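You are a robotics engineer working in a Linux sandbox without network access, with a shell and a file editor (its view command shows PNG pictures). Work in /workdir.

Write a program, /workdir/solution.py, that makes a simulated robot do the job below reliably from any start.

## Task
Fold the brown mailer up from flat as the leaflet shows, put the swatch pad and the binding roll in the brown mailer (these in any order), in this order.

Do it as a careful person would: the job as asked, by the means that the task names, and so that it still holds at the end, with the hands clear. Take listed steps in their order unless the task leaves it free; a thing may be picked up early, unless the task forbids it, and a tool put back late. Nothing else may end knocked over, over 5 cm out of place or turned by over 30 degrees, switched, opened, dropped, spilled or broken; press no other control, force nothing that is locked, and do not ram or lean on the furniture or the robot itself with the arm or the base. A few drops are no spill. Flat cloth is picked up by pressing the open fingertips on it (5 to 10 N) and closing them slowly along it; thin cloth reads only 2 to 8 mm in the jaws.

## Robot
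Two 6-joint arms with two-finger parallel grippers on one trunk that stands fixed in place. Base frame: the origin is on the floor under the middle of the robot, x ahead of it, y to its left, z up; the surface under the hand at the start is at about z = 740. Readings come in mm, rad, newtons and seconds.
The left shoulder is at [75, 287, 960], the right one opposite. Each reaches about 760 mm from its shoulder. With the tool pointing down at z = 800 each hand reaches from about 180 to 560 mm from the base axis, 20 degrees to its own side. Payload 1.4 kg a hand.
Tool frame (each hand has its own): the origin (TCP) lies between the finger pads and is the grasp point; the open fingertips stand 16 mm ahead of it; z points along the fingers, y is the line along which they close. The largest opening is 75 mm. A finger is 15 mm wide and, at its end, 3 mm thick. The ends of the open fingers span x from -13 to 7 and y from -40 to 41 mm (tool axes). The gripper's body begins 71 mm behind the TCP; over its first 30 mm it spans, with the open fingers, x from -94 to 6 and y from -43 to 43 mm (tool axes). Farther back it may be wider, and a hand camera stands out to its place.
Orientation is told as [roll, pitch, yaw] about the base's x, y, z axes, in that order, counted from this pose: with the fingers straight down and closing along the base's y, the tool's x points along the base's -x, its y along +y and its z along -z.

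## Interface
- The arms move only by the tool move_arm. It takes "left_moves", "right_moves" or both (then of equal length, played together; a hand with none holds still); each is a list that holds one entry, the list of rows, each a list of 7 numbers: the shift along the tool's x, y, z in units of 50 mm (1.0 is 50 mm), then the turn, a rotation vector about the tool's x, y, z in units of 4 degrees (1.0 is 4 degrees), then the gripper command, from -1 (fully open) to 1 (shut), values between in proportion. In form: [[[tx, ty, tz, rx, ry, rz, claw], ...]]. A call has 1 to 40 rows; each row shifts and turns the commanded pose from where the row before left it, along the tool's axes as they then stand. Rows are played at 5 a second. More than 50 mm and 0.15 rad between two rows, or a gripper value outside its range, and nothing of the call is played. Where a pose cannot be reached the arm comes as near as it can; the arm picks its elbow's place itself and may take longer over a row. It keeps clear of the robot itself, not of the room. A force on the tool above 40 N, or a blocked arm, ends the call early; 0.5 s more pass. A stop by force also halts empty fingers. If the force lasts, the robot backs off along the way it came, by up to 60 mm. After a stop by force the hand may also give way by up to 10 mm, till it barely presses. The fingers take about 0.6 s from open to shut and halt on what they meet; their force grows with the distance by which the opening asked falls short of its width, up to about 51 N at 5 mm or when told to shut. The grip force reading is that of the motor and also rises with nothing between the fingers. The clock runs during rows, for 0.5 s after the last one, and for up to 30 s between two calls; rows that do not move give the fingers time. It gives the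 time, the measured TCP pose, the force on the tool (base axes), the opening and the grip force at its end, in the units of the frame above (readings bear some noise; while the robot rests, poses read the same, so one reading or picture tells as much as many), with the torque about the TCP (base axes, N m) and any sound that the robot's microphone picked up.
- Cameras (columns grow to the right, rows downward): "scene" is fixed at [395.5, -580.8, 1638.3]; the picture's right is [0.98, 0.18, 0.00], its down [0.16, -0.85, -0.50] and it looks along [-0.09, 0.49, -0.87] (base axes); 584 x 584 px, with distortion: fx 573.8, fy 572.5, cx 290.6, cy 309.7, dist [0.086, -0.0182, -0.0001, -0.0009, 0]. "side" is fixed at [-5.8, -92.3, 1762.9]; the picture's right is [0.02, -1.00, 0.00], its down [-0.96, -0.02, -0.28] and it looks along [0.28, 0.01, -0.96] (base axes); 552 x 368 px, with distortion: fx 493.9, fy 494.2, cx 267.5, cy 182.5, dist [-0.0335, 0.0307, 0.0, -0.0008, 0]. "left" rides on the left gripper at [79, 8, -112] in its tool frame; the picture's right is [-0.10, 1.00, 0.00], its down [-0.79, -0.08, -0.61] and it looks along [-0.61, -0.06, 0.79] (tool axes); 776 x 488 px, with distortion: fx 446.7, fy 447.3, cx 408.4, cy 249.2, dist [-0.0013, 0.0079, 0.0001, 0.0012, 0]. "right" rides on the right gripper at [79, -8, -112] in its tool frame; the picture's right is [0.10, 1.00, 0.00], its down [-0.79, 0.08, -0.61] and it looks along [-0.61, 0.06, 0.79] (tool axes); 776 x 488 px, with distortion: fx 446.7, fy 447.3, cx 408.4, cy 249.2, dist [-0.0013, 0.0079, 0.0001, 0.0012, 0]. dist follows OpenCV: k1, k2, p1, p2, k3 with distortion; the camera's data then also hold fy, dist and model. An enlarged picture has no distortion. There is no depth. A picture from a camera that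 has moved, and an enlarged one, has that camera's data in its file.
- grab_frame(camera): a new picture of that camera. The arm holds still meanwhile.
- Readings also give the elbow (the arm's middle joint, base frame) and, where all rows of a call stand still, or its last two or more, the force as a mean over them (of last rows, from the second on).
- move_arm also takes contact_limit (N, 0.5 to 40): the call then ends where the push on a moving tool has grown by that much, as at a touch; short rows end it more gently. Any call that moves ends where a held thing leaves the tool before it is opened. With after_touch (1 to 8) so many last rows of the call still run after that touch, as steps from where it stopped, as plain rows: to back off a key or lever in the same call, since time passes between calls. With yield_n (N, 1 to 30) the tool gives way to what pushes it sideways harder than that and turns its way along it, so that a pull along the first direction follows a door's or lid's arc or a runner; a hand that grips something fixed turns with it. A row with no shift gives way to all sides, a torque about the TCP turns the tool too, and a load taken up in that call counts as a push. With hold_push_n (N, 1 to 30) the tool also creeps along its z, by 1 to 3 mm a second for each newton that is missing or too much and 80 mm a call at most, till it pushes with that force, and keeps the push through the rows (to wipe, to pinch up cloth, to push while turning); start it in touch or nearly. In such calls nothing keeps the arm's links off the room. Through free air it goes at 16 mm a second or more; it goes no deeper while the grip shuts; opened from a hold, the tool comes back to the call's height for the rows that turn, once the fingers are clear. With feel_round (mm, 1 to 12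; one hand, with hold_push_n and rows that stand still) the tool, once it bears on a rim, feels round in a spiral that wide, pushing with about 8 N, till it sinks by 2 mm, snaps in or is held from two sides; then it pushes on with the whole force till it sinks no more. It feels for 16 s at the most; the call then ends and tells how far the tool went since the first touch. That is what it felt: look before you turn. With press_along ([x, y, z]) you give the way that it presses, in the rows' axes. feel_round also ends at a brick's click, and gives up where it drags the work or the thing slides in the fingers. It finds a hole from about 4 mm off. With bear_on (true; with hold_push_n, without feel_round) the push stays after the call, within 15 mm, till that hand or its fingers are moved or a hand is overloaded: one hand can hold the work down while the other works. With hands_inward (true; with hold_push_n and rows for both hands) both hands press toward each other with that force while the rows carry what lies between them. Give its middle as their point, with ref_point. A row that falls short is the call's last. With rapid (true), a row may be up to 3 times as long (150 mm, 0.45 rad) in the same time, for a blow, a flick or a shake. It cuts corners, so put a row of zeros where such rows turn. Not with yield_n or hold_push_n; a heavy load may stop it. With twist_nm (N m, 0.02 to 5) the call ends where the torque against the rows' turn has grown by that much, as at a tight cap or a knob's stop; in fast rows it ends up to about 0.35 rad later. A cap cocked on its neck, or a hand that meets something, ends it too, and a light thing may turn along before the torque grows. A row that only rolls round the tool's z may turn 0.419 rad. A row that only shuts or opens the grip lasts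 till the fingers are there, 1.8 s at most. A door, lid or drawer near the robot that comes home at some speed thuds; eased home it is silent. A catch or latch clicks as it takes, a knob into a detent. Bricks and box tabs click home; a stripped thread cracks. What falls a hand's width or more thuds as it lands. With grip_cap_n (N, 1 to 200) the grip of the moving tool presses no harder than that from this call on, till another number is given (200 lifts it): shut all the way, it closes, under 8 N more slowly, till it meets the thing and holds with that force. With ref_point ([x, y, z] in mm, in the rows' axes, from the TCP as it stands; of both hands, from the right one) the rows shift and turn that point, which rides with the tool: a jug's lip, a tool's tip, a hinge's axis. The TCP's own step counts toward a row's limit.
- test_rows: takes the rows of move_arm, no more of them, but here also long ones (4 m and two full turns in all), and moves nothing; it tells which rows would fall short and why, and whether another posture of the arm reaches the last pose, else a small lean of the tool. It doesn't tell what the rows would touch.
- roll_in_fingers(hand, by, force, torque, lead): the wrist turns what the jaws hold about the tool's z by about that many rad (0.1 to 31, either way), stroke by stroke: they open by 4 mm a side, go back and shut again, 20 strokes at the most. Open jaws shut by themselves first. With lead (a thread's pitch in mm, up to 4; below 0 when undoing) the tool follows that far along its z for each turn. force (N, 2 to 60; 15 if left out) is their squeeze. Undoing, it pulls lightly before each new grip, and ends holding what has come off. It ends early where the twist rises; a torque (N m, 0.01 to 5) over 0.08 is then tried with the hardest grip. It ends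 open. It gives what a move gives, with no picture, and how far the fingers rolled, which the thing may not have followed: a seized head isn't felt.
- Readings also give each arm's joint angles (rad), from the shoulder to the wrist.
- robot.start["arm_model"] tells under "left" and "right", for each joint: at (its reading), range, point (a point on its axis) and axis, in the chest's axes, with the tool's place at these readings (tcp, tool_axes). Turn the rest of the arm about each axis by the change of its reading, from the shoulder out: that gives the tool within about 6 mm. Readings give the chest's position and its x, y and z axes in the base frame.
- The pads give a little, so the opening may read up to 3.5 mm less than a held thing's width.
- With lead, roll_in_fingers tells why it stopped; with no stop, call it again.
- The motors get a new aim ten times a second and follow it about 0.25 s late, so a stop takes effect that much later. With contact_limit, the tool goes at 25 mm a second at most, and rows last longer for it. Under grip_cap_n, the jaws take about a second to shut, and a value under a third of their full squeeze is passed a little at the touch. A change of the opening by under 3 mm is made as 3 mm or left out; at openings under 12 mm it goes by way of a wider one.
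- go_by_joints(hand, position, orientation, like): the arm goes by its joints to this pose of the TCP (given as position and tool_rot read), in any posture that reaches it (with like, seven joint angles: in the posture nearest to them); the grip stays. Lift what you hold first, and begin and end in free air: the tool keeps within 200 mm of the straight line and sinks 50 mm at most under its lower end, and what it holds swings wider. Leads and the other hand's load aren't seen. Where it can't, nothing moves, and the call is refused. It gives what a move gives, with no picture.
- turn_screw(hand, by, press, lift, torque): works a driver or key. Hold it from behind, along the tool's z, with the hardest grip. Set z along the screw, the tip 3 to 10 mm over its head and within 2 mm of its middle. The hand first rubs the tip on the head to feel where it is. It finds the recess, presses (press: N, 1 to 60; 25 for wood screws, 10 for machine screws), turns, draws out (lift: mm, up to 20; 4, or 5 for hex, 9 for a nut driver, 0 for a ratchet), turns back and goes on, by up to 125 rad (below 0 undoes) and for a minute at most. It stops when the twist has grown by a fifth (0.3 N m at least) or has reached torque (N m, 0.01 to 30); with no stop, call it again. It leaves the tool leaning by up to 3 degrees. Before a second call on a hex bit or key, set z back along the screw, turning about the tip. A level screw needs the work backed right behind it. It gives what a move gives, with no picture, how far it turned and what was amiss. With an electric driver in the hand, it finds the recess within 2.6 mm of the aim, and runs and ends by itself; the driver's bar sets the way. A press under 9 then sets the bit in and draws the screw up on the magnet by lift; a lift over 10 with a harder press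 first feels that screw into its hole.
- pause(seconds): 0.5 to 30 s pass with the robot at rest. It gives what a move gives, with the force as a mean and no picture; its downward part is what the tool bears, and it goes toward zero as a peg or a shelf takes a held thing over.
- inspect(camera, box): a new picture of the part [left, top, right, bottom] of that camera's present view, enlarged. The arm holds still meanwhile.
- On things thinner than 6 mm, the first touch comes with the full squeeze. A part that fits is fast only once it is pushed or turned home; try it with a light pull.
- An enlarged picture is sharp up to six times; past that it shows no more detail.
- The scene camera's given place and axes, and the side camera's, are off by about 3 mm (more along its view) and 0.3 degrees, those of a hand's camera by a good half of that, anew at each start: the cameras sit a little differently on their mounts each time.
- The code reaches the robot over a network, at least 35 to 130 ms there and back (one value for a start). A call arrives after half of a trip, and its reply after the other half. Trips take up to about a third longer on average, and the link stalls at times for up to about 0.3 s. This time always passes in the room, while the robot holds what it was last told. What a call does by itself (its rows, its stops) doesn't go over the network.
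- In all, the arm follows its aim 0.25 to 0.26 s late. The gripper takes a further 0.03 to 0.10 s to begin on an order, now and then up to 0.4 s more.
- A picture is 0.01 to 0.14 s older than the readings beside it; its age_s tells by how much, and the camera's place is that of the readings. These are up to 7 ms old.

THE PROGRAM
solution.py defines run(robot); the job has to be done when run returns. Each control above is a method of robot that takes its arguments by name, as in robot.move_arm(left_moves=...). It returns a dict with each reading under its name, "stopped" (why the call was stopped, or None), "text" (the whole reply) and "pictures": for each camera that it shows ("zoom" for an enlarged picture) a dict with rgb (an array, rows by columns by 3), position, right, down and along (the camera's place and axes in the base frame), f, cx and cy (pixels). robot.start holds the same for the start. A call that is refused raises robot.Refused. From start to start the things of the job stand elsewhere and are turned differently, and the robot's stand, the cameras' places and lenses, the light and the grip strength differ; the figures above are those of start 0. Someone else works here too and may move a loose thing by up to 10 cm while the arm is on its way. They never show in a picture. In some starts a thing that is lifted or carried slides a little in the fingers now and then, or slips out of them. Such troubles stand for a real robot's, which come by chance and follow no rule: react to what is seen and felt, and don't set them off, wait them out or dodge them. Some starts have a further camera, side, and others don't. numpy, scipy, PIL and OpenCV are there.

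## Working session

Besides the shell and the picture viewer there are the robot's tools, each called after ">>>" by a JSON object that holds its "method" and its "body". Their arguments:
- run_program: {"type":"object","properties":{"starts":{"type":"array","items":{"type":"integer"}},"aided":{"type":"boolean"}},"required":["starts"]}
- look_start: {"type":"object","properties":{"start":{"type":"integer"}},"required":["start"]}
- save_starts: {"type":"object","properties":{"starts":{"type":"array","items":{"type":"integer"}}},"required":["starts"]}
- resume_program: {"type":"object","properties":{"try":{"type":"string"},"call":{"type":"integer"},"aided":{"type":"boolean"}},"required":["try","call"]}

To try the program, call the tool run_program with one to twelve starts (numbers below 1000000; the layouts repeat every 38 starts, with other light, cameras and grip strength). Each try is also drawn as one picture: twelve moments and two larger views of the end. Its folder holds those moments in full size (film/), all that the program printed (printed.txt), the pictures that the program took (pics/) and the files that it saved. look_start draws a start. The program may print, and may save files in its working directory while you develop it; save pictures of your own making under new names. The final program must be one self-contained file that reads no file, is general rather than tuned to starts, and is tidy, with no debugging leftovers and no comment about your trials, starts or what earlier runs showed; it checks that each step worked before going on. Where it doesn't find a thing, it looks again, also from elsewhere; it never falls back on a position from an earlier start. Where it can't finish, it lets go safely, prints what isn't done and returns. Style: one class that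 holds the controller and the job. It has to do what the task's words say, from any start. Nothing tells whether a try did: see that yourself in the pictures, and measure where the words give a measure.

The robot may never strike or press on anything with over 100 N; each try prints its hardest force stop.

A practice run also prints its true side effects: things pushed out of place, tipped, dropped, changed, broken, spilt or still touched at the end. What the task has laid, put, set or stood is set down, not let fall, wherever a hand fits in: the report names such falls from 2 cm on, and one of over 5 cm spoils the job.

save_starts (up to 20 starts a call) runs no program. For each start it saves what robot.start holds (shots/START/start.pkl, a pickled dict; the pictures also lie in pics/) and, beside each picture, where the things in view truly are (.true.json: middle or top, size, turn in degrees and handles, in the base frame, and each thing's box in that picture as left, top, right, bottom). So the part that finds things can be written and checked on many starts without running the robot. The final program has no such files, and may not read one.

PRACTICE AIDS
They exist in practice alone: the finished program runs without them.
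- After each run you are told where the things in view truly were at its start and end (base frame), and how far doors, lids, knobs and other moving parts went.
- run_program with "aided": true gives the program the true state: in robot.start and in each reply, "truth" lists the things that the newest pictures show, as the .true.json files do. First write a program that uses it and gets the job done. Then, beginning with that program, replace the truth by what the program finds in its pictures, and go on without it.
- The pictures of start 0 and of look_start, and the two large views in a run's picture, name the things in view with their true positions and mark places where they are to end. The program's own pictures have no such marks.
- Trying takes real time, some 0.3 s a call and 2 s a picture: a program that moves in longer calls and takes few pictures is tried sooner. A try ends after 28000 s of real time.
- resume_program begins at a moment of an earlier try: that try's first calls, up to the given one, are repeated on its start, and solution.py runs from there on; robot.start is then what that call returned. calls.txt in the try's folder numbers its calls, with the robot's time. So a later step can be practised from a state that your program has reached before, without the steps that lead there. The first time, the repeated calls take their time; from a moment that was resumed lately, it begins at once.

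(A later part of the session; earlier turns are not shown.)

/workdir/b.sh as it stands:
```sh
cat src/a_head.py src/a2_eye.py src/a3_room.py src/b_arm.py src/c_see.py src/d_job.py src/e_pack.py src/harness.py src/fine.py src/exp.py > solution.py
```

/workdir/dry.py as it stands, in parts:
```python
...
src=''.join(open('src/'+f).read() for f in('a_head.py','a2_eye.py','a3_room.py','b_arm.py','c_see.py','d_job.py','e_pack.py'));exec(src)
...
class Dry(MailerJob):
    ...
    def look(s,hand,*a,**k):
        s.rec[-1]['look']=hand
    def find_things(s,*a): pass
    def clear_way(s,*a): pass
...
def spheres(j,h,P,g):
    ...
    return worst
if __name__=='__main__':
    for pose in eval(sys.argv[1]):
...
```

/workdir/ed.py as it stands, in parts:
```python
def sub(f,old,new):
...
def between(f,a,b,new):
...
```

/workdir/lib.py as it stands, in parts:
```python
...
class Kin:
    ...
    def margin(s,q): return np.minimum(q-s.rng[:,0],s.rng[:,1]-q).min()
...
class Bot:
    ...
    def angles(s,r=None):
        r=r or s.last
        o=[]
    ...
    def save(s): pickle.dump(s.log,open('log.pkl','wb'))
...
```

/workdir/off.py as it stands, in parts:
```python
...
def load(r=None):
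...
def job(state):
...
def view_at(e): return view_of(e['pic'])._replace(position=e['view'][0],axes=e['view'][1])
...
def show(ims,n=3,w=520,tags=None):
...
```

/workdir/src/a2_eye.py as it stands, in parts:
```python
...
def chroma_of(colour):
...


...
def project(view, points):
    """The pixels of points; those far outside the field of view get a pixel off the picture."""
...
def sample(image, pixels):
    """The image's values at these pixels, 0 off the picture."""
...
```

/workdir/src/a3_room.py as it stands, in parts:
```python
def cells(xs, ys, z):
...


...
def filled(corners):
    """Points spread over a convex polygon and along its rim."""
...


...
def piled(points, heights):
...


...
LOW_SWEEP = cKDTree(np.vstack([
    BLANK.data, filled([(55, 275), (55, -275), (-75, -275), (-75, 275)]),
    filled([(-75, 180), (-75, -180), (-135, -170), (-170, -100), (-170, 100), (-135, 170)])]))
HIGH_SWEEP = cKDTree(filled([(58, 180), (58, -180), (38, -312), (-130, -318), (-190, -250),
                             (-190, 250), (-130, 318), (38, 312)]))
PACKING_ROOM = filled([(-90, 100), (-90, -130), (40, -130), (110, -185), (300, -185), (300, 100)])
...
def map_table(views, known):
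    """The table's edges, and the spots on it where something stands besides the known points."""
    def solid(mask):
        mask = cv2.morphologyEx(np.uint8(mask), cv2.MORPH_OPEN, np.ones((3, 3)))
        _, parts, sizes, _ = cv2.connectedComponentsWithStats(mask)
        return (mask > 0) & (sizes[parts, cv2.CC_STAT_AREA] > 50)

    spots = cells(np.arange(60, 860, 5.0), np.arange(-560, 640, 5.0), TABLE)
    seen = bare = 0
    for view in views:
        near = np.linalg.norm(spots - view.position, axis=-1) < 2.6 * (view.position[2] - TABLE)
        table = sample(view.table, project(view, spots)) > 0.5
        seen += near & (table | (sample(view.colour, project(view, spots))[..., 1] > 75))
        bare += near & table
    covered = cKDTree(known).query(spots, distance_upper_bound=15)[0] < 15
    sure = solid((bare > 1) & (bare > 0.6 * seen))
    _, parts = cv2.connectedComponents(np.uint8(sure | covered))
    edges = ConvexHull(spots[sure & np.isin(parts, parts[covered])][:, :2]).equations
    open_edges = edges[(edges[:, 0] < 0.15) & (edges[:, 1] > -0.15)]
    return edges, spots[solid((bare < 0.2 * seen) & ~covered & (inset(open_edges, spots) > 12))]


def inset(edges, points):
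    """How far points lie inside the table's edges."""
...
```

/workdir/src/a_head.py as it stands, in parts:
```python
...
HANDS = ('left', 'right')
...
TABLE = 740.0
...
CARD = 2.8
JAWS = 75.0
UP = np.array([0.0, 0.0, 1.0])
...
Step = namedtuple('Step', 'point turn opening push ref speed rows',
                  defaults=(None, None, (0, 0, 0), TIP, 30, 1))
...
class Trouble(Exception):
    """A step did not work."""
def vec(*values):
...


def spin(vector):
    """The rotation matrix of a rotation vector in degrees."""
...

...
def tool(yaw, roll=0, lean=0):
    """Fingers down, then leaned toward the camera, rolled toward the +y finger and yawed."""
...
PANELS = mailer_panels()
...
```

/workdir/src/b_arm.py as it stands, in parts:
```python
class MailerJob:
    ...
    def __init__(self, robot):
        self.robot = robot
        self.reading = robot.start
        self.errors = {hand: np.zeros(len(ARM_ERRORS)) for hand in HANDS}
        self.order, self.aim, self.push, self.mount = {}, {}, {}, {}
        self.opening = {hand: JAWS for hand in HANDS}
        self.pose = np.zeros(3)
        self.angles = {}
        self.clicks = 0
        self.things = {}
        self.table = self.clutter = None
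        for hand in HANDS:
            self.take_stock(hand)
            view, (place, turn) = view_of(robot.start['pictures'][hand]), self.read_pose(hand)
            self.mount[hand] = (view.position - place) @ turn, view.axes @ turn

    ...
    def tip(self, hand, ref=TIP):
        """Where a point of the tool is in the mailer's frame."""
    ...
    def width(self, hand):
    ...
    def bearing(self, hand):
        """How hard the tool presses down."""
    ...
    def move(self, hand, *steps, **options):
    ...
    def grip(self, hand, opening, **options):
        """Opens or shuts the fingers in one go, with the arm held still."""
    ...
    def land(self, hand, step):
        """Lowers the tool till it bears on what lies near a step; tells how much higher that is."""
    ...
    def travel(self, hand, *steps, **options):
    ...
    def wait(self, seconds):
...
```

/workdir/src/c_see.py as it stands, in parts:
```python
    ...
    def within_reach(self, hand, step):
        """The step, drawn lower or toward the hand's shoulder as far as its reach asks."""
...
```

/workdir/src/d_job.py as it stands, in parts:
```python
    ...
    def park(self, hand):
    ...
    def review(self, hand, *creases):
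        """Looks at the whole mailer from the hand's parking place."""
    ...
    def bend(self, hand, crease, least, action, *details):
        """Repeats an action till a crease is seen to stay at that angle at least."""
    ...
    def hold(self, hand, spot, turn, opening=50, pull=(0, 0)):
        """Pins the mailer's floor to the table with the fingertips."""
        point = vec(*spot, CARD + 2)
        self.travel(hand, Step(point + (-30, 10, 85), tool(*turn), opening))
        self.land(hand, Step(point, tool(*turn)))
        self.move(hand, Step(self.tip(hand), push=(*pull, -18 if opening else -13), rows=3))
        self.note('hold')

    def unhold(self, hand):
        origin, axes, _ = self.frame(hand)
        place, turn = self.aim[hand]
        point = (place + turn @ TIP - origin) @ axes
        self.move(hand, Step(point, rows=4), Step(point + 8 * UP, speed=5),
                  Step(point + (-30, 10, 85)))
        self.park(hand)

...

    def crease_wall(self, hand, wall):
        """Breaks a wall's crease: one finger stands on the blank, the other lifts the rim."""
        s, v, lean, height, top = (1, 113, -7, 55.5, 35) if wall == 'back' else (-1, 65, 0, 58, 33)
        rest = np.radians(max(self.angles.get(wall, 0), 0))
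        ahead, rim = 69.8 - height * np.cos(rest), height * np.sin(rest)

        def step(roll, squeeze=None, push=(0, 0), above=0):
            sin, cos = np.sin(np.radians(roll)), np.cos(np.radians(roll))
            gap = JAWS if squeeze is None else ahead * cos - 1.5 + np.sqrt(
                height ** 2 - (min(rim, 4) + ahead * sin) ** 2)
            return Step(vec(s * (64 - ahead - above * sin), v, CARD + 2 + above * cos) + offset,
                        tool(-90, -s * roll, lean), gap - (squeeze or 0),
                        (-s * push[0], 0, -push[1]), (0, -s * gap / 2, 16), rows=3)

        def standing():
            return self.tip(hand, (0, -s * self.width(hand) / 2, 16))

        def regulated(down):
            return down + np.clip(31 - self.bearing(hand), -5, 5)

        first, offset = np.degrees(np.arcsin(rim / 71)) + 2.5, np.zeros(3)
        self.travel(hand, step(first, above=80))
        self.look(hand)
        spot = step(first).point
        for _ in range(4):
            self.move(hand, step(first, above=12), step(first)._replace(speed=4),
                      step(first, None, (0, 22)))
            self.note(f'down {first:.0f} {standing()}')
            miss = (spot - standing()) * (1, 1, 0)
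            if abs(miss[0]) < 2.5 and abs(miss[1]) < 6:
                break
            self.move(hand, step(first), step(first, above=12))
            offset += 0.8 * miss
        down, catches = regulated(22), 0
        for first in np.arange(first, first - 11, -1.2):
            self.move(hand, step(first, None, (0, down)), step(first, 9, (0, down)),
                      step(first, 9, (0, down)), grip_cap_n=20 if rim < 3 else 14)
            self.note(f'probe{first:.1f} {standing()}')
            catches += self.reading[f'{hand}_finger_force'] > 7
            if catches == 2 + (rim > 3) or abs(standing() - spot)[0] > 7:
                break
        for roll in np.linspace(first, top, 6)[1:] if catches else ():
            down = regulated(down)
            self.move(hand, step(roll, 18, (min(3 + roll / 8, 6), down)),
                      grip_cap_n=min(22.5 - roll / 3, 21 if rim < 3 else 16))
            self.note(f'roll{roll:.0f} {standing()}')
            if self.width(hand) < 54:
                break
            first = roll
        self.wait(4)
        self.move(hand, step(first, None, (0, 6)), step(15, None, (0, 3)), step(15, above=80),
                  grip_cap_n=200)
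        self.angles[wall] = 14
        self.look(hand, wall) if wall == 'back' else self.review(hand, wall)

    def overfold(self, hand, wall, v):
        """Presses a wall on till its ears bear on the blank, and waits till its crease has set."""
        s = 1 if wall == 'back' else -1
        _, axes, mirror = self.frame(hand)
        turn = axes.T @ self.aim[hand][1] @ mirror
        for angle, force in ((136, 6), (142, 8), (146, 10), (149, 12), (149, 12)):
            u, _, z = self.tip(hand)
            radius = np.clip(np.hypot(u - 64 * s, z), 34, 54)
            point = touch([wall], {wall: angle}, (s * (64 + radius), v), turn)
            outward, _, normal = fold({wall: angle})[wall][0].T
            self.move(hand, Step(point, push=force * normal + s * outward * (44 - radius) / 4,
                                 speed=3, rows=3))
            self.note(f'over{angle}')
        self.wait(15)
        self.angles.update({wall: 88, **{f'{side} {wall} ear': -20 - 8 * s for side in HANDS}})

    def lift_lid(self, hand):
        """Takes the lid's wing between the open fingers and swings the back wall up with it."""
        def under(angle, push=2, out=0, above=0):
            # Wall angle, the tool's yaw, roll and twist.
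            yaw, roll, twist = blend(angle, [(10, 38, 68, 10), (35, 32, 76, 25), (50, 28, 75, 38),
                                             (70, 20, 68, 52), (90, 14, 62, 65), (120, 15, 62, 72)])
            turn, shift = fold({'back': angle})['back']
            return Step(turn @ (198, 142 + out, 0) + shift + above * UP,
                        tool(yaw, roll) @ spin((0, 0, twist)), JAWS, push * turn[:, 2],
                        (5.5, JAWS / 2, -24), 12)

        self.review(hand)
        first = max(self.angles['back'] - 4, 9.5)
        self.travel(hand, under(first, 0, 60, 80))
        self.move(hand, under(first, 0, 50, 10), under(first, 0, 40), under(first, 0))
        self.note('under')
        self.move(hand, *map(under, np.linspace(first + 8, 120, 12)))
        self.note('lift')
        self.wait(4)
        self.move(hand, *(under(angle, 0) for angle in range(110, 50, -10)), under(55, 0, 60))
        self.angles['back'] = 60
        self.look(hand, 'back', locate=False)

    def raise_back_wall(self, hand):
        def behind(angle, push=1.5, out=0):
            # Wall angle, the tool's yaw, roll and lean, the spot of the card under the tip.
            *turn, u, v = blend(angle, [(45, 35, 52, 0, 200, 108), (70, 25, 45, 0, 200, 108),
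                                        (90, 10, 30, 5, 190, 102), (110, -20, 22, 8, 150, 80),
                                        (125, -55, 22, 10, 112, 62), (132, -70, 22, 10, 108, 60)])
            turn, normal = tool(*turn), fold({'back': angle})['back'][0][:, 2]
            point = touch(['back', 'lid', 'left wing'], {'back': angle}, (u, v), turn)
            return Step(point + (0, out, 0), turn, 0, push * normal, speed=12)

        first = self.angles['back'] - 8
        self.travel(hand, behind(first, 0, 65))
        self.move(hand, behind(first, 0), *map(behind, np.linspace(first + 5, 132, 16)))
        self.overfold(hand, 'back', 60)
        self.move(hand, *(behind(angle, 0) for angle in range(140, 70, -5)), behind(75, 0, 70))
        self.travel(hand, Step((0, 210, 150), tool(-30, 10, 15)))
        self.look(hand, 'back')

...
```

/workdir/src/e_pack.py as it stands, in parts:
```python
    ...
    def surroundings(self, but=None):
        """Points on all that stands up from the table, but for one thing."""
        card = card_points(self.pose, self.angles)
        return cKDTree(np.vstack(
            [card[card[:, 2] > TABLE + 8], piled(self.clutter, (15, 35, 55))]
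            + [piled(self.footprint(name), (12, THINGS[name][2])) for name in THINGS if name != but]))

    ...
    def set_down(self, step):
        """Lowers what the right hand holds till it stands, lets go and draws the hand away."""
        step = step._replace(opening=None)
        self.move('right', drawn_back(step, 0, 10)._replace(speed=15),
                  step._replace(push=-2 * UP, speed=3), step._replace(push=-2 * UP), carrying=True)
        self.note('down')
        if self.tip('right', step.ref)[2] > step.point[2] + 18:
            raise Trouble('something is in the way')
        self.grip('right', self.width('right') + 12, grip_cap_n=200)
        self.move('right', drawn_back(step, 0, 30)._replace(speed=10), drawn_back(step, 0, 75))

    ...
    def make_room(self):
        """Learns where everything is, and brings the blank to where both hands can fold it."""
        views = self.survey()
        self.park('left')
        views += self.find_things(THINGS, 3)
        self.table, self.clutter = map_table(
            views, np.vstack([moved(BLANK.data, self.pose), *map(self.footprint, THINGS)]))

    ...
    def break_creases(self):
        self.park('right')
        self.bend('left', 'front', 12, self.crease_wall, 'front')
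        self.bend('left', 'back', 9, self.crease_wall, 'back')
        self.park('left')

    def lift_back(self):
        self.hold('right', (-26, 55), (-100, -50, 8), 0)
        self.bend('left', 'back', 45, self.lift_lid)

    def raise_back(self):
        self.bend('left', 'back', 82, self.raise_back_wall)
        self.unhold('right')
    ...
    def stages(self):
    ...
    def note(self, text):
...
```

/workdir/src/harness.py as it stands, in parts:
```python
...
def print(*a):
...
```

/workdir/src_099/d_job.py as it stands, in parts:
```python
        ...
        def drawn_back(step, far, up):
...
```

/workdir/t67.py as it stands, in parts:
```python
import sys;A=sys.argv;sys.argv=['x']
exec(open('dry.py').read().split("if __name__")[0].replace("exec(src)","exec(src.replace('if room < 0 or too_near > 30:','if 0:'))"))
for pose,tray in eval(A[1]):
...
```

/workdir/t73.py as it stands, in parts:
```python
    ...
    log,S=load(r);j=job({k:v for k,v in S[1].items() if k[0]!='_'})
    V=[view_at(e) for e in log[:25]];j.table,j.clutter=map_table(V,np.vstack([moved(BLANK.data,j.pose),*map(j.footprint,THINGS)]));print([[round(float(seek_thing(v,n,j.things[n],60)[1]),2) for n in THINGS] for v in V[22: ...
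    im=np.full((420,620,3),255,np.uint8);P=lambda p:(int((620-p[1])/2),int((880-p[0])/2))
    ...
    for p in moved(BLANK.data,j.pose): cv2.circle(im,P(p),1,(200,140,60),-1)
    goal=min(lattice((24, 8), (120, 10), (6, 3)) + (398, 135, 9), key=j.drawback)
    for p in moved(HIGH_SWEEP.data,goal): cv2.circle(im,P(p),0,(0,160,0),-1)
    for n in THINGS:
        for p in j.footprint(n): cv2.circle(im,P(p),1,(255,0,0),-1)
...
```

View /workdir/v/a.png

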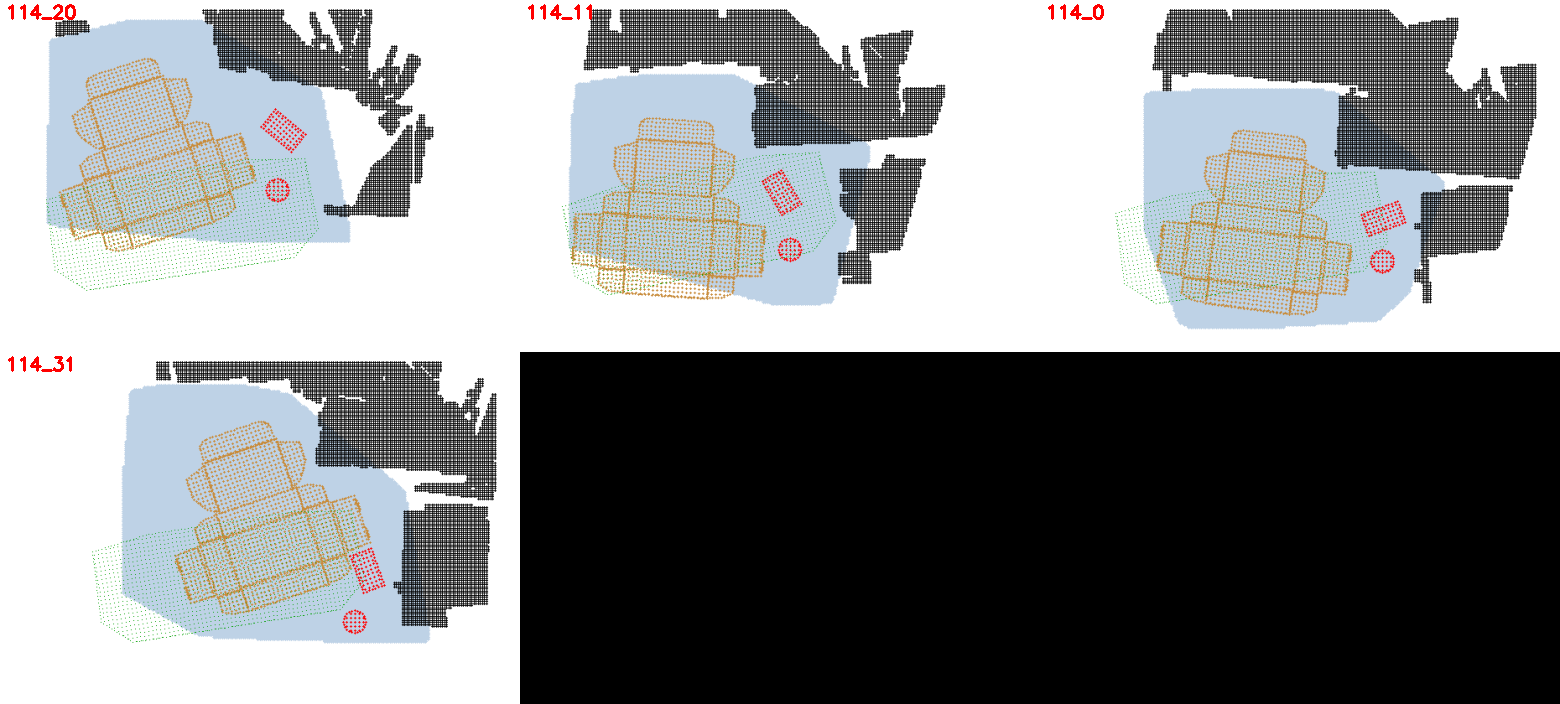

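```bash
cd /workdir; cat off.py; cat > t86.py <<'EOF'
import sys;A=sys.argv;sys.argv=['x']
exec(open('off.py').read())
ims=[]
for r in A[1:]:
    log,S=load(r)
    for e in log[22:25]:
        v=view_at(e);c=chroma_of(v.colour)
        ims.append(np.uint8(v.colour.clip(0,255)));ims.append(cv2.applyColorMap(np.uint8((-c*1000).clip(0,255)),cv2.COLORMAP_JET)[...,::-1].copy())
show(ims,6,260,['']*len(ims))
EOF
python3 t86.py 114_20 114_11 114_0 114_31
```

```text
import sys,pickle,glob,time
src=''.join(open('src/'+f).read() for f in('a_head.py','a2_eye.py','a3_room.py','b_arm.py','c_see.py','d_job.py','e_pack.py'));exec(src)
from mont import mont
from PIL import Image
np.set_printoptions(precision=1,suppress=True,linewidth=200)
h=open('src/harness.py').read();exec(h[h.index('def plain'):h.index('class Spy')])
def rundir(r=None):
    R=str(r).split('_')
    return glob.glob(f'runs/{int(R[0]):03d}_'+('start'+R[1] if R[1:] else '*'))[0] if r else sorted(glob.glob('runs/*'))[-1]
def load(r=None):
    d=rundir(r);return pickle.load(open(d+'/log.pkl','rb')),pickle.load(open(d+'/states.pkl','rb'))
def job(state):
    j=MailerJob.__new__(MailerJob);j.__dict__.update(unplain(plain(state)));return j
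def shot_of(e): return e['posture'],view_of(e['pic'])._replace(position=e['mount'][0],axes=e['mount'][1])
def view_at(e): return view_of(e['pic'])._replace(position=e['view'][0],axes=e['view'][1])
def draw(img,view,pose,angles,col=(0,255,0),all_=False):
    img=np.ascontiguousarray(img)
    if all_:
        T,S=placed(pose,angles);P=np.einsum('nij,nj->ni',T[EDGE_PANEL],EDGE_POINT+UP*1.4)+S[EDGE_PANEL]
    else:
        ch,fl=outline(view,pose,angles);P=carried(pose,angles,ch,fl)
    for p in project(view,P):
        if abs(p).max()<3000: cv2.circle(img,(int(p[0]*8),int(p[1]*8)),10,col,-1,cv2.LINE_AA,3)
    return img
def show(ims,n=3,w=520,tags=None):
    ims=[cv2.resize(m,(w,int(w*m.shape[0]/m.shape[1])),interpolation=cv2.INTER_AREA) for m in ims]
    Image.fromarray(mont(ims,n,None,tags or [str(i) for i in range(len(ims))])).save('v/a.png')
```

View /workdir/v/a.png

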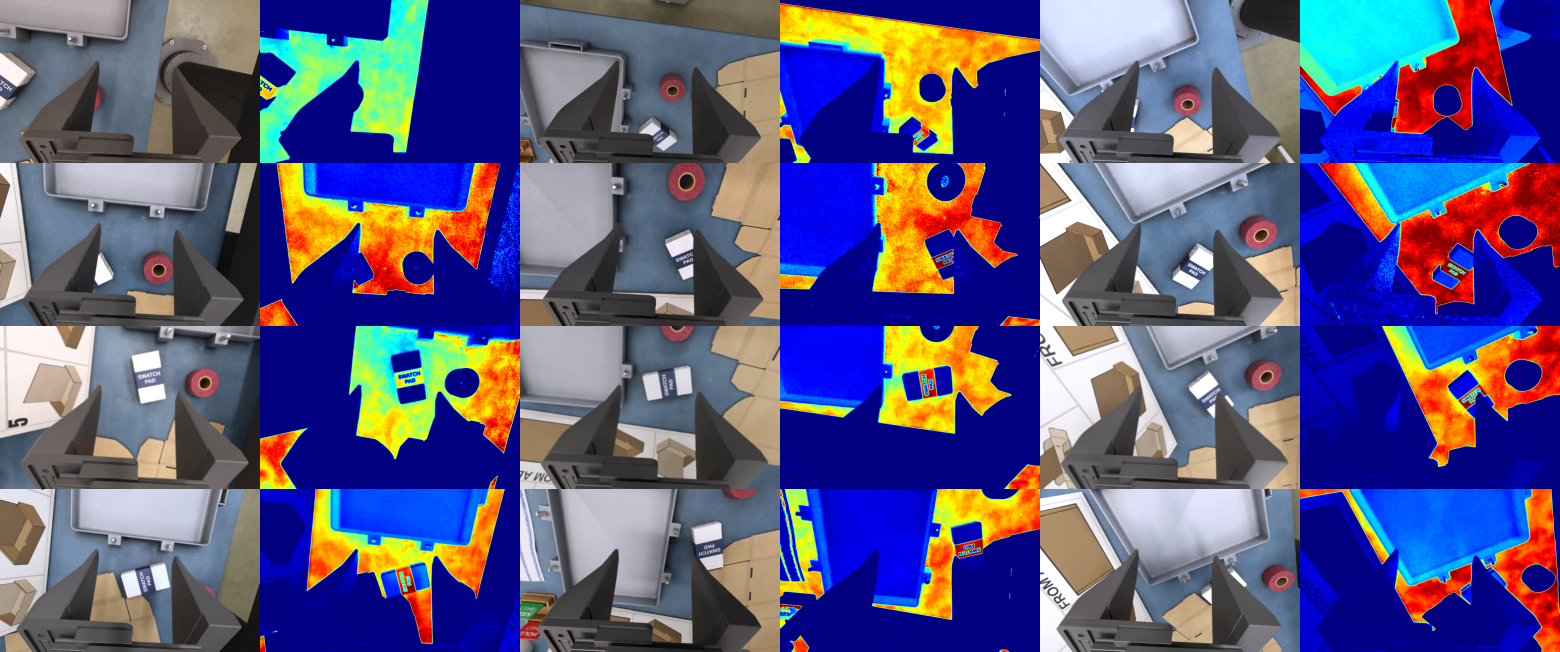

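```bash
cd /workdir; cat > t87.py <<'EOF'
import sys;A=sys.argv;sys.argv=['x']
exec(open('off.py').read())
ims=[]
for r in A[1:]:
    log,S=load(r);st=S[1];j=job({k:v for k,v in st.items() if k[0]!='_'})
    V=[view_at(e) for e in log[:25]];T=log[24]['T'];tr=T['tray'] if 'tray' in T else [t for n,t in T.items() if 'tray' in n][0]
    if r==A[1]: print(tr)
    g=st['gauge'];G=lambda t:(t-g[0])@spin((0,0,g[1][2]-g[0][2])).T+g[1]
    c=G(vec(*tr['centre'][:2],0))
    spots=cells(np.arange(c[0]+260,c[0]-200,-2.),np.arange(c[1]+330,c[1]-30,-2.),TABLE);seen=bare=0
    for view in V:
        near=np.linalg.norm(spots-view.position,axis=-1)<2.6*(view.position[2]-TABLE)
        ch=chroma_of(view.colour);m=view.table*(ch<0.55*np.percentile(ch[view.table>0],25))
        table=sample(m,project(view,spots))>.5
        seen+=near&(table|(sample(view.colour,project(view,spots))[...,1]>75));bare+=near&table
    im=cv2.applyColorMap(np.uint8(255*bare/np.maximum(seen,1)),cv2.COLORMAP_JET)[...,::-1].copy();im[seen==0]=0
    P=lambda p:(int((c[1]+330-p[1])/2),int((c[0]+260-p[0])/2))
    s=vec(*tr['size'][:2])/2
    cv2.polylines(im,[np.int32([P(G(vec(*tr['centre'][:2],0)+spin((0,0,tr.get('yaw',0)))@vec(a*s[0],b*s[1],0))) for a,b in((1,1),(1,-1),(-1,-1),(-1,1))])],True,(255,255,255))
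    ims.append(im)
show(ims,4,380,A[1:])
EOF
python3 t87.py 114_20 114_11 114_0 114_31 104_7 104_31 $(ls -d runs/10[5-9]_* | sed 's/runs.//; s/start//' | head -0); ls runs | tail -30
```

```text
{'name': 'tray', 'centre': [489.0, -235.0, 767.0], 'size': [244.0, 272.0, 55.0], 'yaw': -90.0, 'tilt': 0, 'foot_top_z': [740.0, 795.0]}
093_start4
094_start22
094_start3
095_start3
096_start3
097_start3
098_start3
099_start3
100_start0
100_start31
100_start7
101_start0
102_start0
103_start0
104_start0
104_start31
104_start7
105_start7
106_start31
107_start7
108_start31
109_start31
110_start7
111_start7
112_start7
113_start7
114_start0
114_start11
114_start20
114_start31
```

View /workdir/v/a.png

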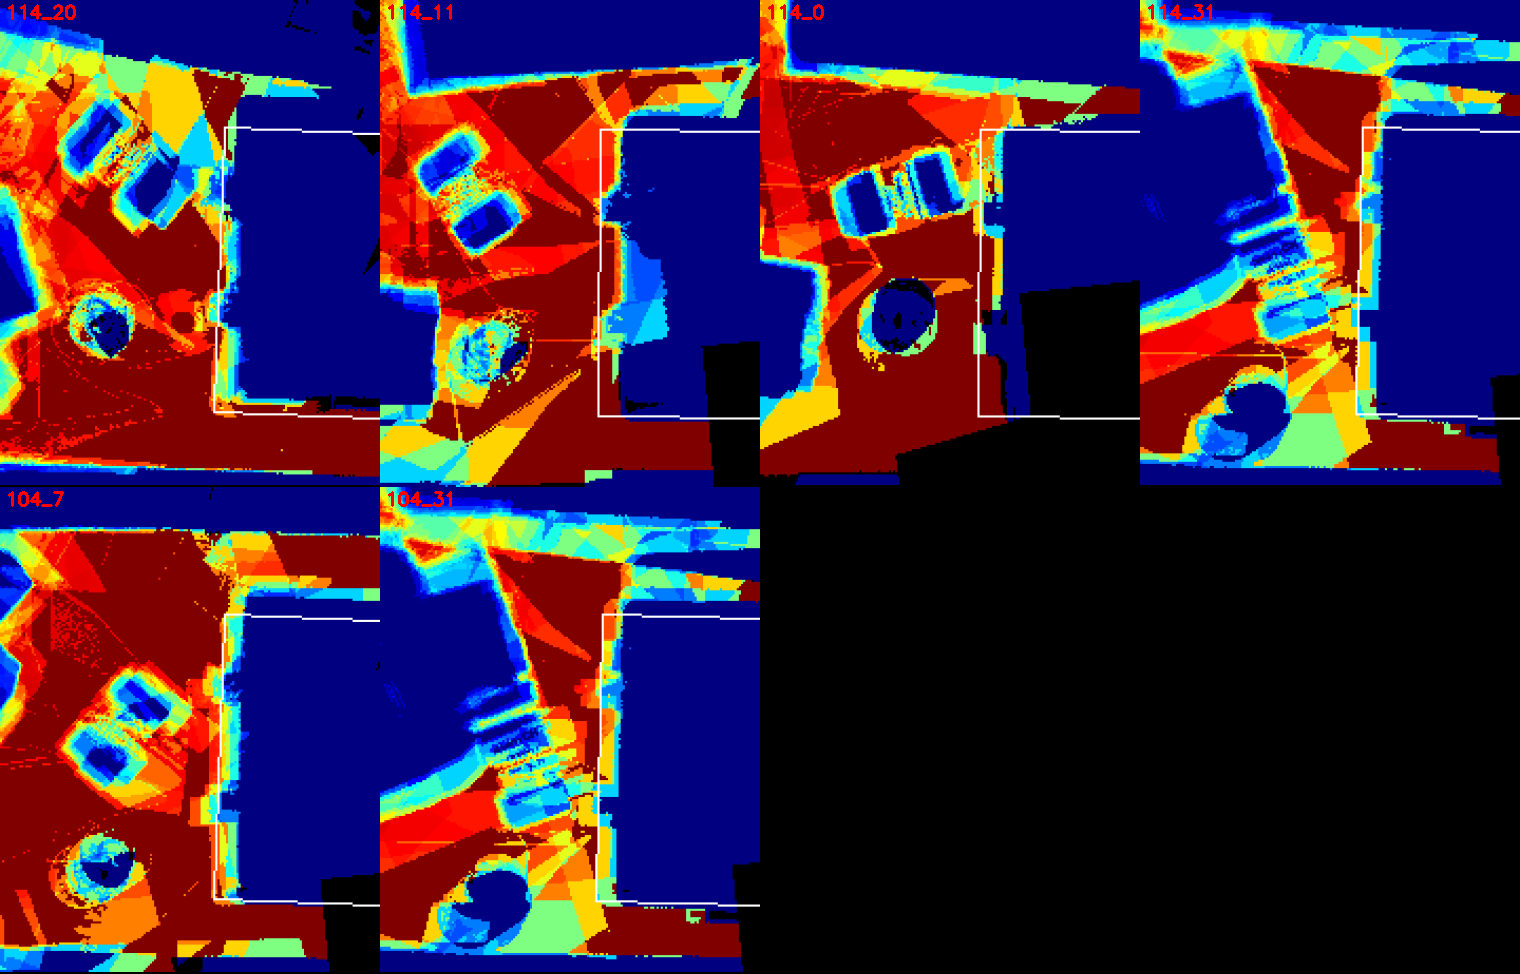

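```bash
cd /workdir; cp -r src src_114; cat > e.py <<'EOF'
from ed import *
between('d_job.py',"        self.land(hand, Step(point, tool(*turn)))\n","    def unhold",'''        self.land(hand, Step(point, tool(*turn)))
        point, wanted, down = self.tip(hand), 19 if opening else 15, 14
        for _ in range(4):
            self.move(hand, Step(point, push=(*pull, -down), rows=3))
            self.note('hold')
            if abs(self.bearing(hand) - wanted) < 3:
                break
            down += np.clip(wanted - self.bearing(hand), -6, 6)

''')
between('d_job.py',"    def crease_wall","    def overfold",'''    def crease_wall(self, hand, wall):
        """Breaks a wall's crease: one finger stands on the blank, the other lifts the rim."""
        s, v, lean, height, top = (1, 113, -7, 55.5, 35) if wall == 'back' else (-1, 65, 0, 58, 33)
        rest = np.radians(max(self.angles.get(wall, 0), 0))
        ahead, rim = 70.5 + s / 2 - height * np.cos(rest), height * np.sin(rest)
        level, offset = np.degrees(np.arcsin(rim / 71)) + 2.5, np.zeros(3)

        def step(roll, squeeze=None, push=(0, 0), above=0):
            sin, cos = np.sin(np.radians(roll)), np.cos(np.radians(roll))
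            gap = JAWS if squeeze is None else ahead * cos - 1.5 + np.sqrt(
                height ** 2 - (min(rim, 4) + ahead * sin) ** 2)
            return Step(vec(s * (64 - ahead - above * sin), v, CARD + 2 + above * cos) + offset,
                        tool(-90, -s * roll, lean), gap - (squeeze or 0),
                        (-s * push[0], 0, -push[1]), (0, -s * gap / 2, 16), rows=3)

        def standing():
            return self.tip(hand, (0, -s * self.width(hand) / 2, 16))

        def regulated(down):
            return down + np.clip(31 - self.bearing(hand), -5, 5)

        def feel_for_rim(down):
            """Dips the far finger bit by bit till it catches; gives the roll and the opening."""
            stood, catches = standing(), 0
            for roll in np.arange(level, level - 11, -1.2):
                self.move(hand, step(roll, None, (0, down)), *[step(roll, 10, (0, down))] * 2,
                          grip_cap_n=20 if rim < 3 else 14)
                self.note(f'probe{roll:.1f} {standing()}')
                caught = self.width(hand) * (self.width(hand) > self.opening[hand] + 2.5
                                             and self.reading[f'{hand}_finger_force'] > 8)
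                catches += caught > 0
                if catches == 2 + (rim > 3) or 0 < caught < 68 or abs(standing() - stood)[0] > 7:
                    break
            return roll, caught

        self.travel(hand, step(level, above=80))
        self.look(hand)
        spot = step(level).point
        for attempt in range(8):
            self.move(hand, step(level, above=12), step(level)._replace(speed=4),
                      step(level, None, (0, 22)))
            self.note(f'down {level:.0f} {standing()}')
            stood, down = standing(), regulated(22)
            if abs(spot - stood)[0] < 2.5 and abs(spot - stood)[1] < 6:
                first, caught = feel_for_rim(down)
                if caught >= 68:
                    break
                spot[0] = stood[0] - s * (min(71 - caught, 5) if caught else 4 * (-1) ** attempt)
            self.move(hand, Step(self.tip(hand), None, self.width(hand) + 3, rows=3),
                      Step(self.tip(hand) + 12 * UP, speed=6))
            offset += 0.8 * (spot - stood) * (1, 1, 0)
        else:
            raise Trouble(f'the finger does not catch the rim of the {wall} wall')
        for roll in np.linspace(first, top, 6)[1:]:
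            down = regulated(down)
            self.move(hand, step(roll, 18, (min(3 + roll / 8, 6), down)),
                      grip_cap_n=min(22.5 - roll / 3, 21 if rim < 3 else 16))
            self.note(f'roll{roll:.0f} {standing()}')
            if self.width(hand) < 54:
                break
        self.wait(4)
        self.move(hand, step(roll, None, (0, 6)), step(15, None, (0, 3)), step(15, above=80))
        self.grip(hand, JAWS, grip_cap_n=200)
        self.angles[wall] = 14
        self.look(hand, wall) if wall == 'back' else self.review(hand, wall)

''')
sub('d_job.py',"Step(turn @ (198, 142 + out, 0) + shift","Step(turn @ (198 - out / 2, 142 + out, 0) + shift")
sub('d_job.py',"self.travel(hand, under(first, 0, 60, 80))\n        self.move(hand, under(first, 0, 50, 10), under(first, 0, 40), under(first, 0))","self.travel(hand, under(first, 0, 50, 80))\n        self.move(hand, under(first, 0, 48, 10), under(first, 0, 42), under(first, 0))")
sub('d_job.py',"under(55, 0, 60))","under(55, 0, 55))")
sub('d_job.py',"behind(first, 0, 65))","behind(first, 0, 56))")
sub('d_job.py',"behind(75, 0, 70))","behind(75, 0, 62))")
sub('e_pack.py',"""        self.bend('left', 'back', 9, self.crease_wall, 'back')
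        self.park('left')

    def lift_back(self):
        self.hold('right', (-26, 55), (-100, -50, 8), 0)
""","""        self.hold('right', (-26, 55), (-100, -50, 8), 0)
        self.bend('left', 'back', 9, self.crease_wall, 'back')

    def lift_back(self):
""")
between('e_pack.py',"        self.move('right', drawn_back(step, 0, 10)._replace(speed=15),","        self.grip('right', self.width('right') + 12",'''        self.move('right', drawn_back(step, 0, 22)._replace(speed=15), carrying=True)
        higher = self.land('right', step)
        self.note(f'down {higher:.0f}')
        if higher > 15:
            raise Trouble('something is in the way')
''')
between('a3_room.py',"        table = sample(view.table, project(view, spots)) > 0.5","    covered =",'''        colour = sample(view.colour, project(view, spots))
        bluest = np.percentile(np.append(chroma_of(view.colour)[view.table > 0], 0), 25)
        table = (sample(view.table, project(view, spots)) > 0.5) & (chroma_of(colour) < 0.55 * bluest)
        seen += near & (table | (colour[..., 1] > 75))
        bare += near & table
''')
sub('a3_room.py',"    return edges, spots[solid((bare < 0.2 * seen) & ~covered & (inset(open_edges, spots) > 12))]","""    taken = solid((bare < 0.3 * seen) & ~covered & (inset(open_edges, spots) > 12))
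    return edges, spots[cv2.dilate(np.uint8(taken), np.ones((5, 5))) > 0]""")
sub('a3_room.py',"""filled([(58, 180), (58, -180), (38, -312), (-130, -318), (-190, -250),
                             (-190, 250), (-130, 318), (38, 312)])""","""filled([(48, 175), (48, -175), (28, -298), (-125, -304), (-180, -245),
                             (-180, 245), (-125, 304), (28, 298)])""")
EOF
python3 e.py; sh b.sh; cat ed.py; sed -i 's/lattice((24, 8), (120, 10), (6, 3)) + (398, 135, 9)/lattice((21, 7), (120, 10), (5, 2.5)) + (410, 135, 10.5)/; s/    for p in moved(HIGH_SWEEP/    print(r,goal,j.drawback(goal))\n    for p in moved(LOW_SWEEP/' t73.py; python3 t73.py 114_20 114_11 114_0 114_31 104_7 104_0; python3 t67.py "[((385,125,7),(289,-385))]"
```

```text
def sub(f,old,new):
    s=open('/workdir/src/'+f).read();assert s.count(old)==1,(f,old,s.count(old));open('/workdir/src/'+f,'w').write(s.replace(old,new))
def between(f,a,b,new):
    s=open('/workdir/src/'+f).read();i=s.index(a);j=s.index(b,i+1);open('/workdir/src/'+f,'w').write(s[:i]+new+s[j:])
[[0.23, 0.39], [0.8, 0.77], [0.74, 0.08]]
114_20 [417.  205.   10.5] 1.6033928591122213
[[0.74, 0.28], [0.92, 0.59], [0.71, 0.8]]
114_11 [396. 215.  13.] 4.789370796930207
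[[0.68, 0.09], [0.42, 0.87], [0.65, 0.55]]
114_0 [389. 135.   8.] 20.673473213847863
[[0.1, 0.92], [0.27, 0.78], [0.77, 0.23]]
114_31 [417.   85.   10.5] 0.4829635662972226
[[0.54, 0.53], [0.95, 0.72], [0.78, 0.74]]
104_7 [410.  225.   10.5] 3.376903425241956
[[0.67, 0.08], [0.4, 0.89], [0.66, 0.53]]
104_0 [389.  125.    5.5] 21.24562449500407Traceback (most recent call last):
  File "/workdir/t67.py", line 7, in <module>
    for st in j.stages()[2:12]: st()
                                ~~^^
  File "<string>", line 1670, in break_creases
  File "<string>", line 36, in bend
  File "<string>", line 1101, in crease_wall
Trouble: the finger does not catch the rim of the front wall
```

View /workdir/v/a.png

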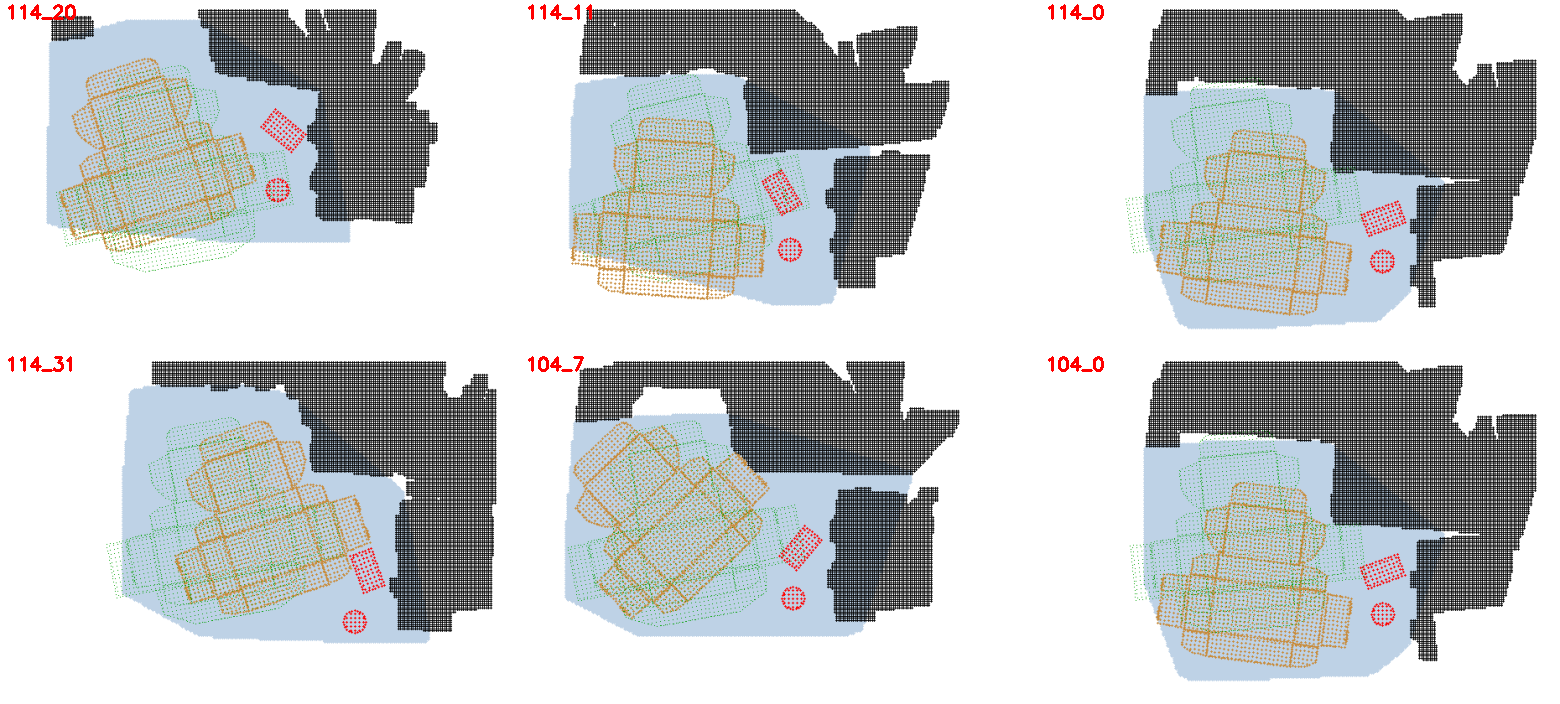

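```bash
cd /workdir; cat > e.py <<'EOF'
from ed import *
sub('a3_room.py',"    return edges, spots[cv2.dilate(np.uint8(taken), np.ones((5, 5))) > 0]","    return edges, spots[taken], spots[cv2.dilate(np.uint8(taken), np.ones((5, 5))) > 0]")
sub('a3_room.py','''"""The table's edges, and the spots on it where something stands besides the known points."""''','''"""The table's edges, the spots where something unknown stands, and these with a margin."""''')
sub('a3_room.py',"""filled([(48, 175), (48, -175), (28, -298), (-125, -304), (-180, -245),
                             (-180, 245), (-125, 304), (28, 298)])""","""filled([(58, 180), (58, -180), (38, -312), (-130, -318), (-190, -250),
                             (-190, 250), (-130, 318), (38, 312)])""")
sub('e_pack.py',"piled(self.clutter, (15, 35, 55))","piled(self.berth, (15, 35, 55))")
sub('e_pack.py',"self.table, self.clutter = map_table(","self.table, self.clutter, self.berth = map_table(")
sub('a_head.py',"self.table = self.clutter = None","self.table = self.clutter = self.berth = None")
s=open('dry.py').read()
s=s.replace("    def find_things(s,*a): pass","    def width(s,h): return max(s.opening[h]+10*(sys._getframe(1).f_code.co_name=='feel_for_rim'),9)\n    def find_things(s,*a): pass")
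open('dry.py','w').write(s)
EOF
python3 e.py; sh b.sh; sed -i 's/j.table,j.clutter=/j.table,j.clutter,j.berth=/' t73.py; cat >> t73.py <<'EOF'
EOF
sed -i 's/^    for n in THINGS:$/    need=np.vstack([moved(LOW_SWEEP.data,goal),*(moved(BLANK.data,p) for p in j.way_to(goal))])\n    for n in [*THINGS]*3:\n        sp=j.free_spots(n,need,j.things[n])\n        if cKDTree(need).query(j.footprint(n))[0].min()<9 and sp[0][0]<600: j.note=print;print(n,round(sp[0][0]));j.things[n]=j.plan_carry(n,sp)[2]\n    for n in THINGS:/' t73.py; python3 t73.py 114_20 114_11 114_0 114_31 104_7 104_0; python3 t67.py "[((385,125,7),(289,-385))]"
```

```text
[[0.23, 0.39], [0.8, 0.77], [0.74, 0.08]]
114_20 [417.  205.   10.5] 1.6033928591122213
binding roll 84
plan 84 [0, (-15, 0, 21), array([342. , -66.1,  60. ])]
[[0.74, 0.28], [0.92, 0.59], [0.71, 0.8]]
114_11 [410.  215.   10.5] 2.805329406758919
swatch pad 76
plan 529 [12, (0, 0, 21), array([348. , -76.2, 120. ])]
[[0.68, 0.09], [0.42, 0.87], [0.65, 0.55]]
114_0 [389.  125.    5.5] 9.686394993917132
swatch pad 4
plan 6 [0, (0, 0, 21), array([ 370. , -210.9,    0. ])]
[[0.1, 0.92], [0.27, 0.78], [0.77, 0.23]]
114_31 [417.   85.   10.5] 0.4829635662972226
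[[0.54, 0.53], [0.95, 0.72], [0.78, 0.74]]
104_7 [417. 225.  13.] 2.4193289170403447
swatch pad 184
plan 345 [21, (-180, 0, 21), array([532. , -73.5,  30. ])]
[[0.67, 0.08], [0.4, 0.89], [0.66, 0.53]]
104_0 [389.  125.    5.5] 9.699714360108453
swatch pad 4
plan 7 [0, (0, 0, 21), array([ 368. , -209.4,    0. ])]Traceback (most recent call last):
  File "/workdir/e.py", line 9, in <module>
    sub('a_head.py',"self.table = self.clutter = None","self.table = self.clutter = self.berth = None")
    ~~~^^^^^^^^^^^^^^^^^^^^^^^^^^^^^^^^^^^^^^^^^^^^^^^^^^^^^^^^^^^^^^^^^^^^^^^^^^^^^^^^^^^^^^^^^^^^^^^^
  File "/workdir/ed.py", line 2, in sub
    s=open('/workdir/src/'+f).read();assert s.count(old)==1,(f,old,s.count(old));open('/workdir/src/'+f,'w').write(s.replace(old,new))
                                            ^^^^^^^^^^^^^^^
AssertionError: ('a_head.py', 'self.table = self.clutter = None', 0)
Traceback (most recent call last):
  File "/workdir/t67.py", line 7, in <module>
    for st in j.stages()[2:12]: st()
                                ~~^^
  File "<string>", line 1670, in break_creases
  File "<string>", line 36, in bend
  File "<string>", line 1101, in crease_wall
Trouble: the finger does not catch the rim of the front wall
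```

View /workdir/v/a.png

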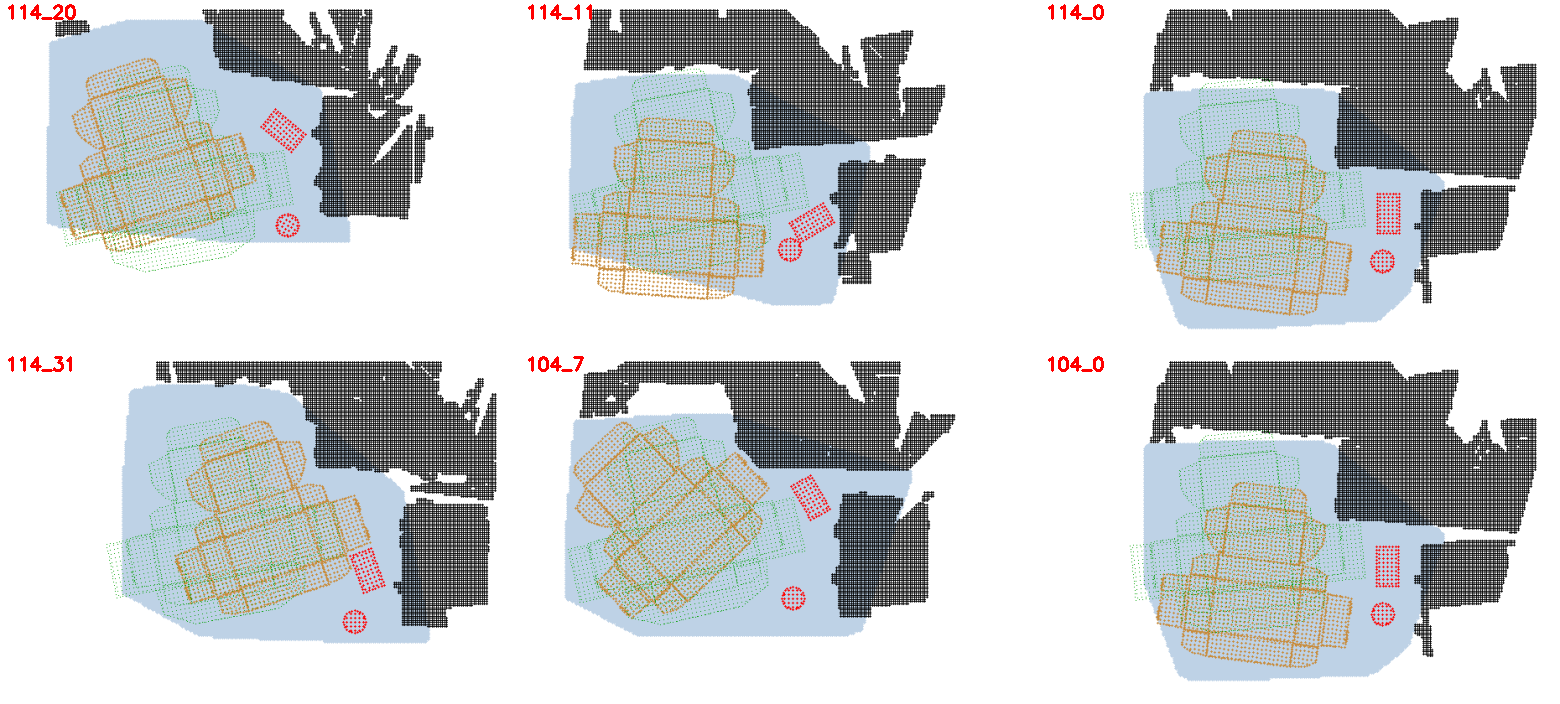

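```bash
cd /workdir; grep -n "self.table" src/a_head.py src/b_arm.py; sed -i 's/self.table = self.clutter = None/self.table = self.clutter = self.berth = None/' src/*.py; python3 - <<'EOF'
s=open('dry.py').read()
s=s.replace("    def find_things(s,*a): pass","    def width(s,h): return max(s.opening[h]+10*(sys._getframe(1).f_code.co_name=='feel_for_rim'),9)\n    def find_things(s,*a): pass")
open('dry.py','w').write(s)
EOF
sh b.sh; python3 t67.py "[((385,125,7),(289,-385))]"; cat > t88.py <<'EOF'
import sys;A=sys.argv;sys.argv=['x']
exec(open('dry.py').read().split("if __name__")[0].replace("exec(src)","exec(src.replace('if room < 0 or too_near > 30:','if 0:'))"))
from PIL import Image
ims=[np.full((560,480,3),255,np.uint8) for _ in range(3)]
P=lambda p:(int(80-p[1]),int(310-p[0]))
for pose in ((390,125,7),(417,215,11),(420,40,9)):
    j=Dry(30,pose)
    for h in HANDS: j.travel(h,j.within_reach(h,Step((20,170,190),tool(-75,0,10))))
    for k,st in enumerate(j.stages()[:12]):
        if k<2: continue
        j.rec=[];st()
        for r in j.rec:
            h=r['h'];C,rr,m=spheres(j,h,r['P'][h],r['g'][h]);L=(C-(*pose[:2],740))@spin((0,0,pose[2]))
            for p,x in zip(L,rr):
                if p[2]-x<38: cv2.circle(ims[0 if k<10 else k-9],P(p),int(np.sqrt(x*x-max(p[2]-38,0)**2)),(255,120,120) if h=='right' else (120,120,255),-1)
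for im in ims:
    for p in LOW_SWEEP.data: cv2.circle(im,P(p),0,(0,150,0),-1)
    for pa in PANELS.values(): cv2.polylines(im,[np.int32([P(c) for c in pa.corners])],True,(0,0,0))
Image.fromarray(np.hstack(ims)).save('v/a.png')
EOF
python3 t88.py
```

```text
src/b_arm.py:14:        self.table = self.clutter = None
(385, 125, 7) (289, -385) lift_lid l door 16 [202,151,119]F; raise_back_wall l door 11 [186,164,78]F; land<raise_front_wall r slab -13 [-136,-67,-2]M; raise_front_wall r slab -13 [-136,-67,-1]M; fold_ear r board 7 [112,-127,41]M
```

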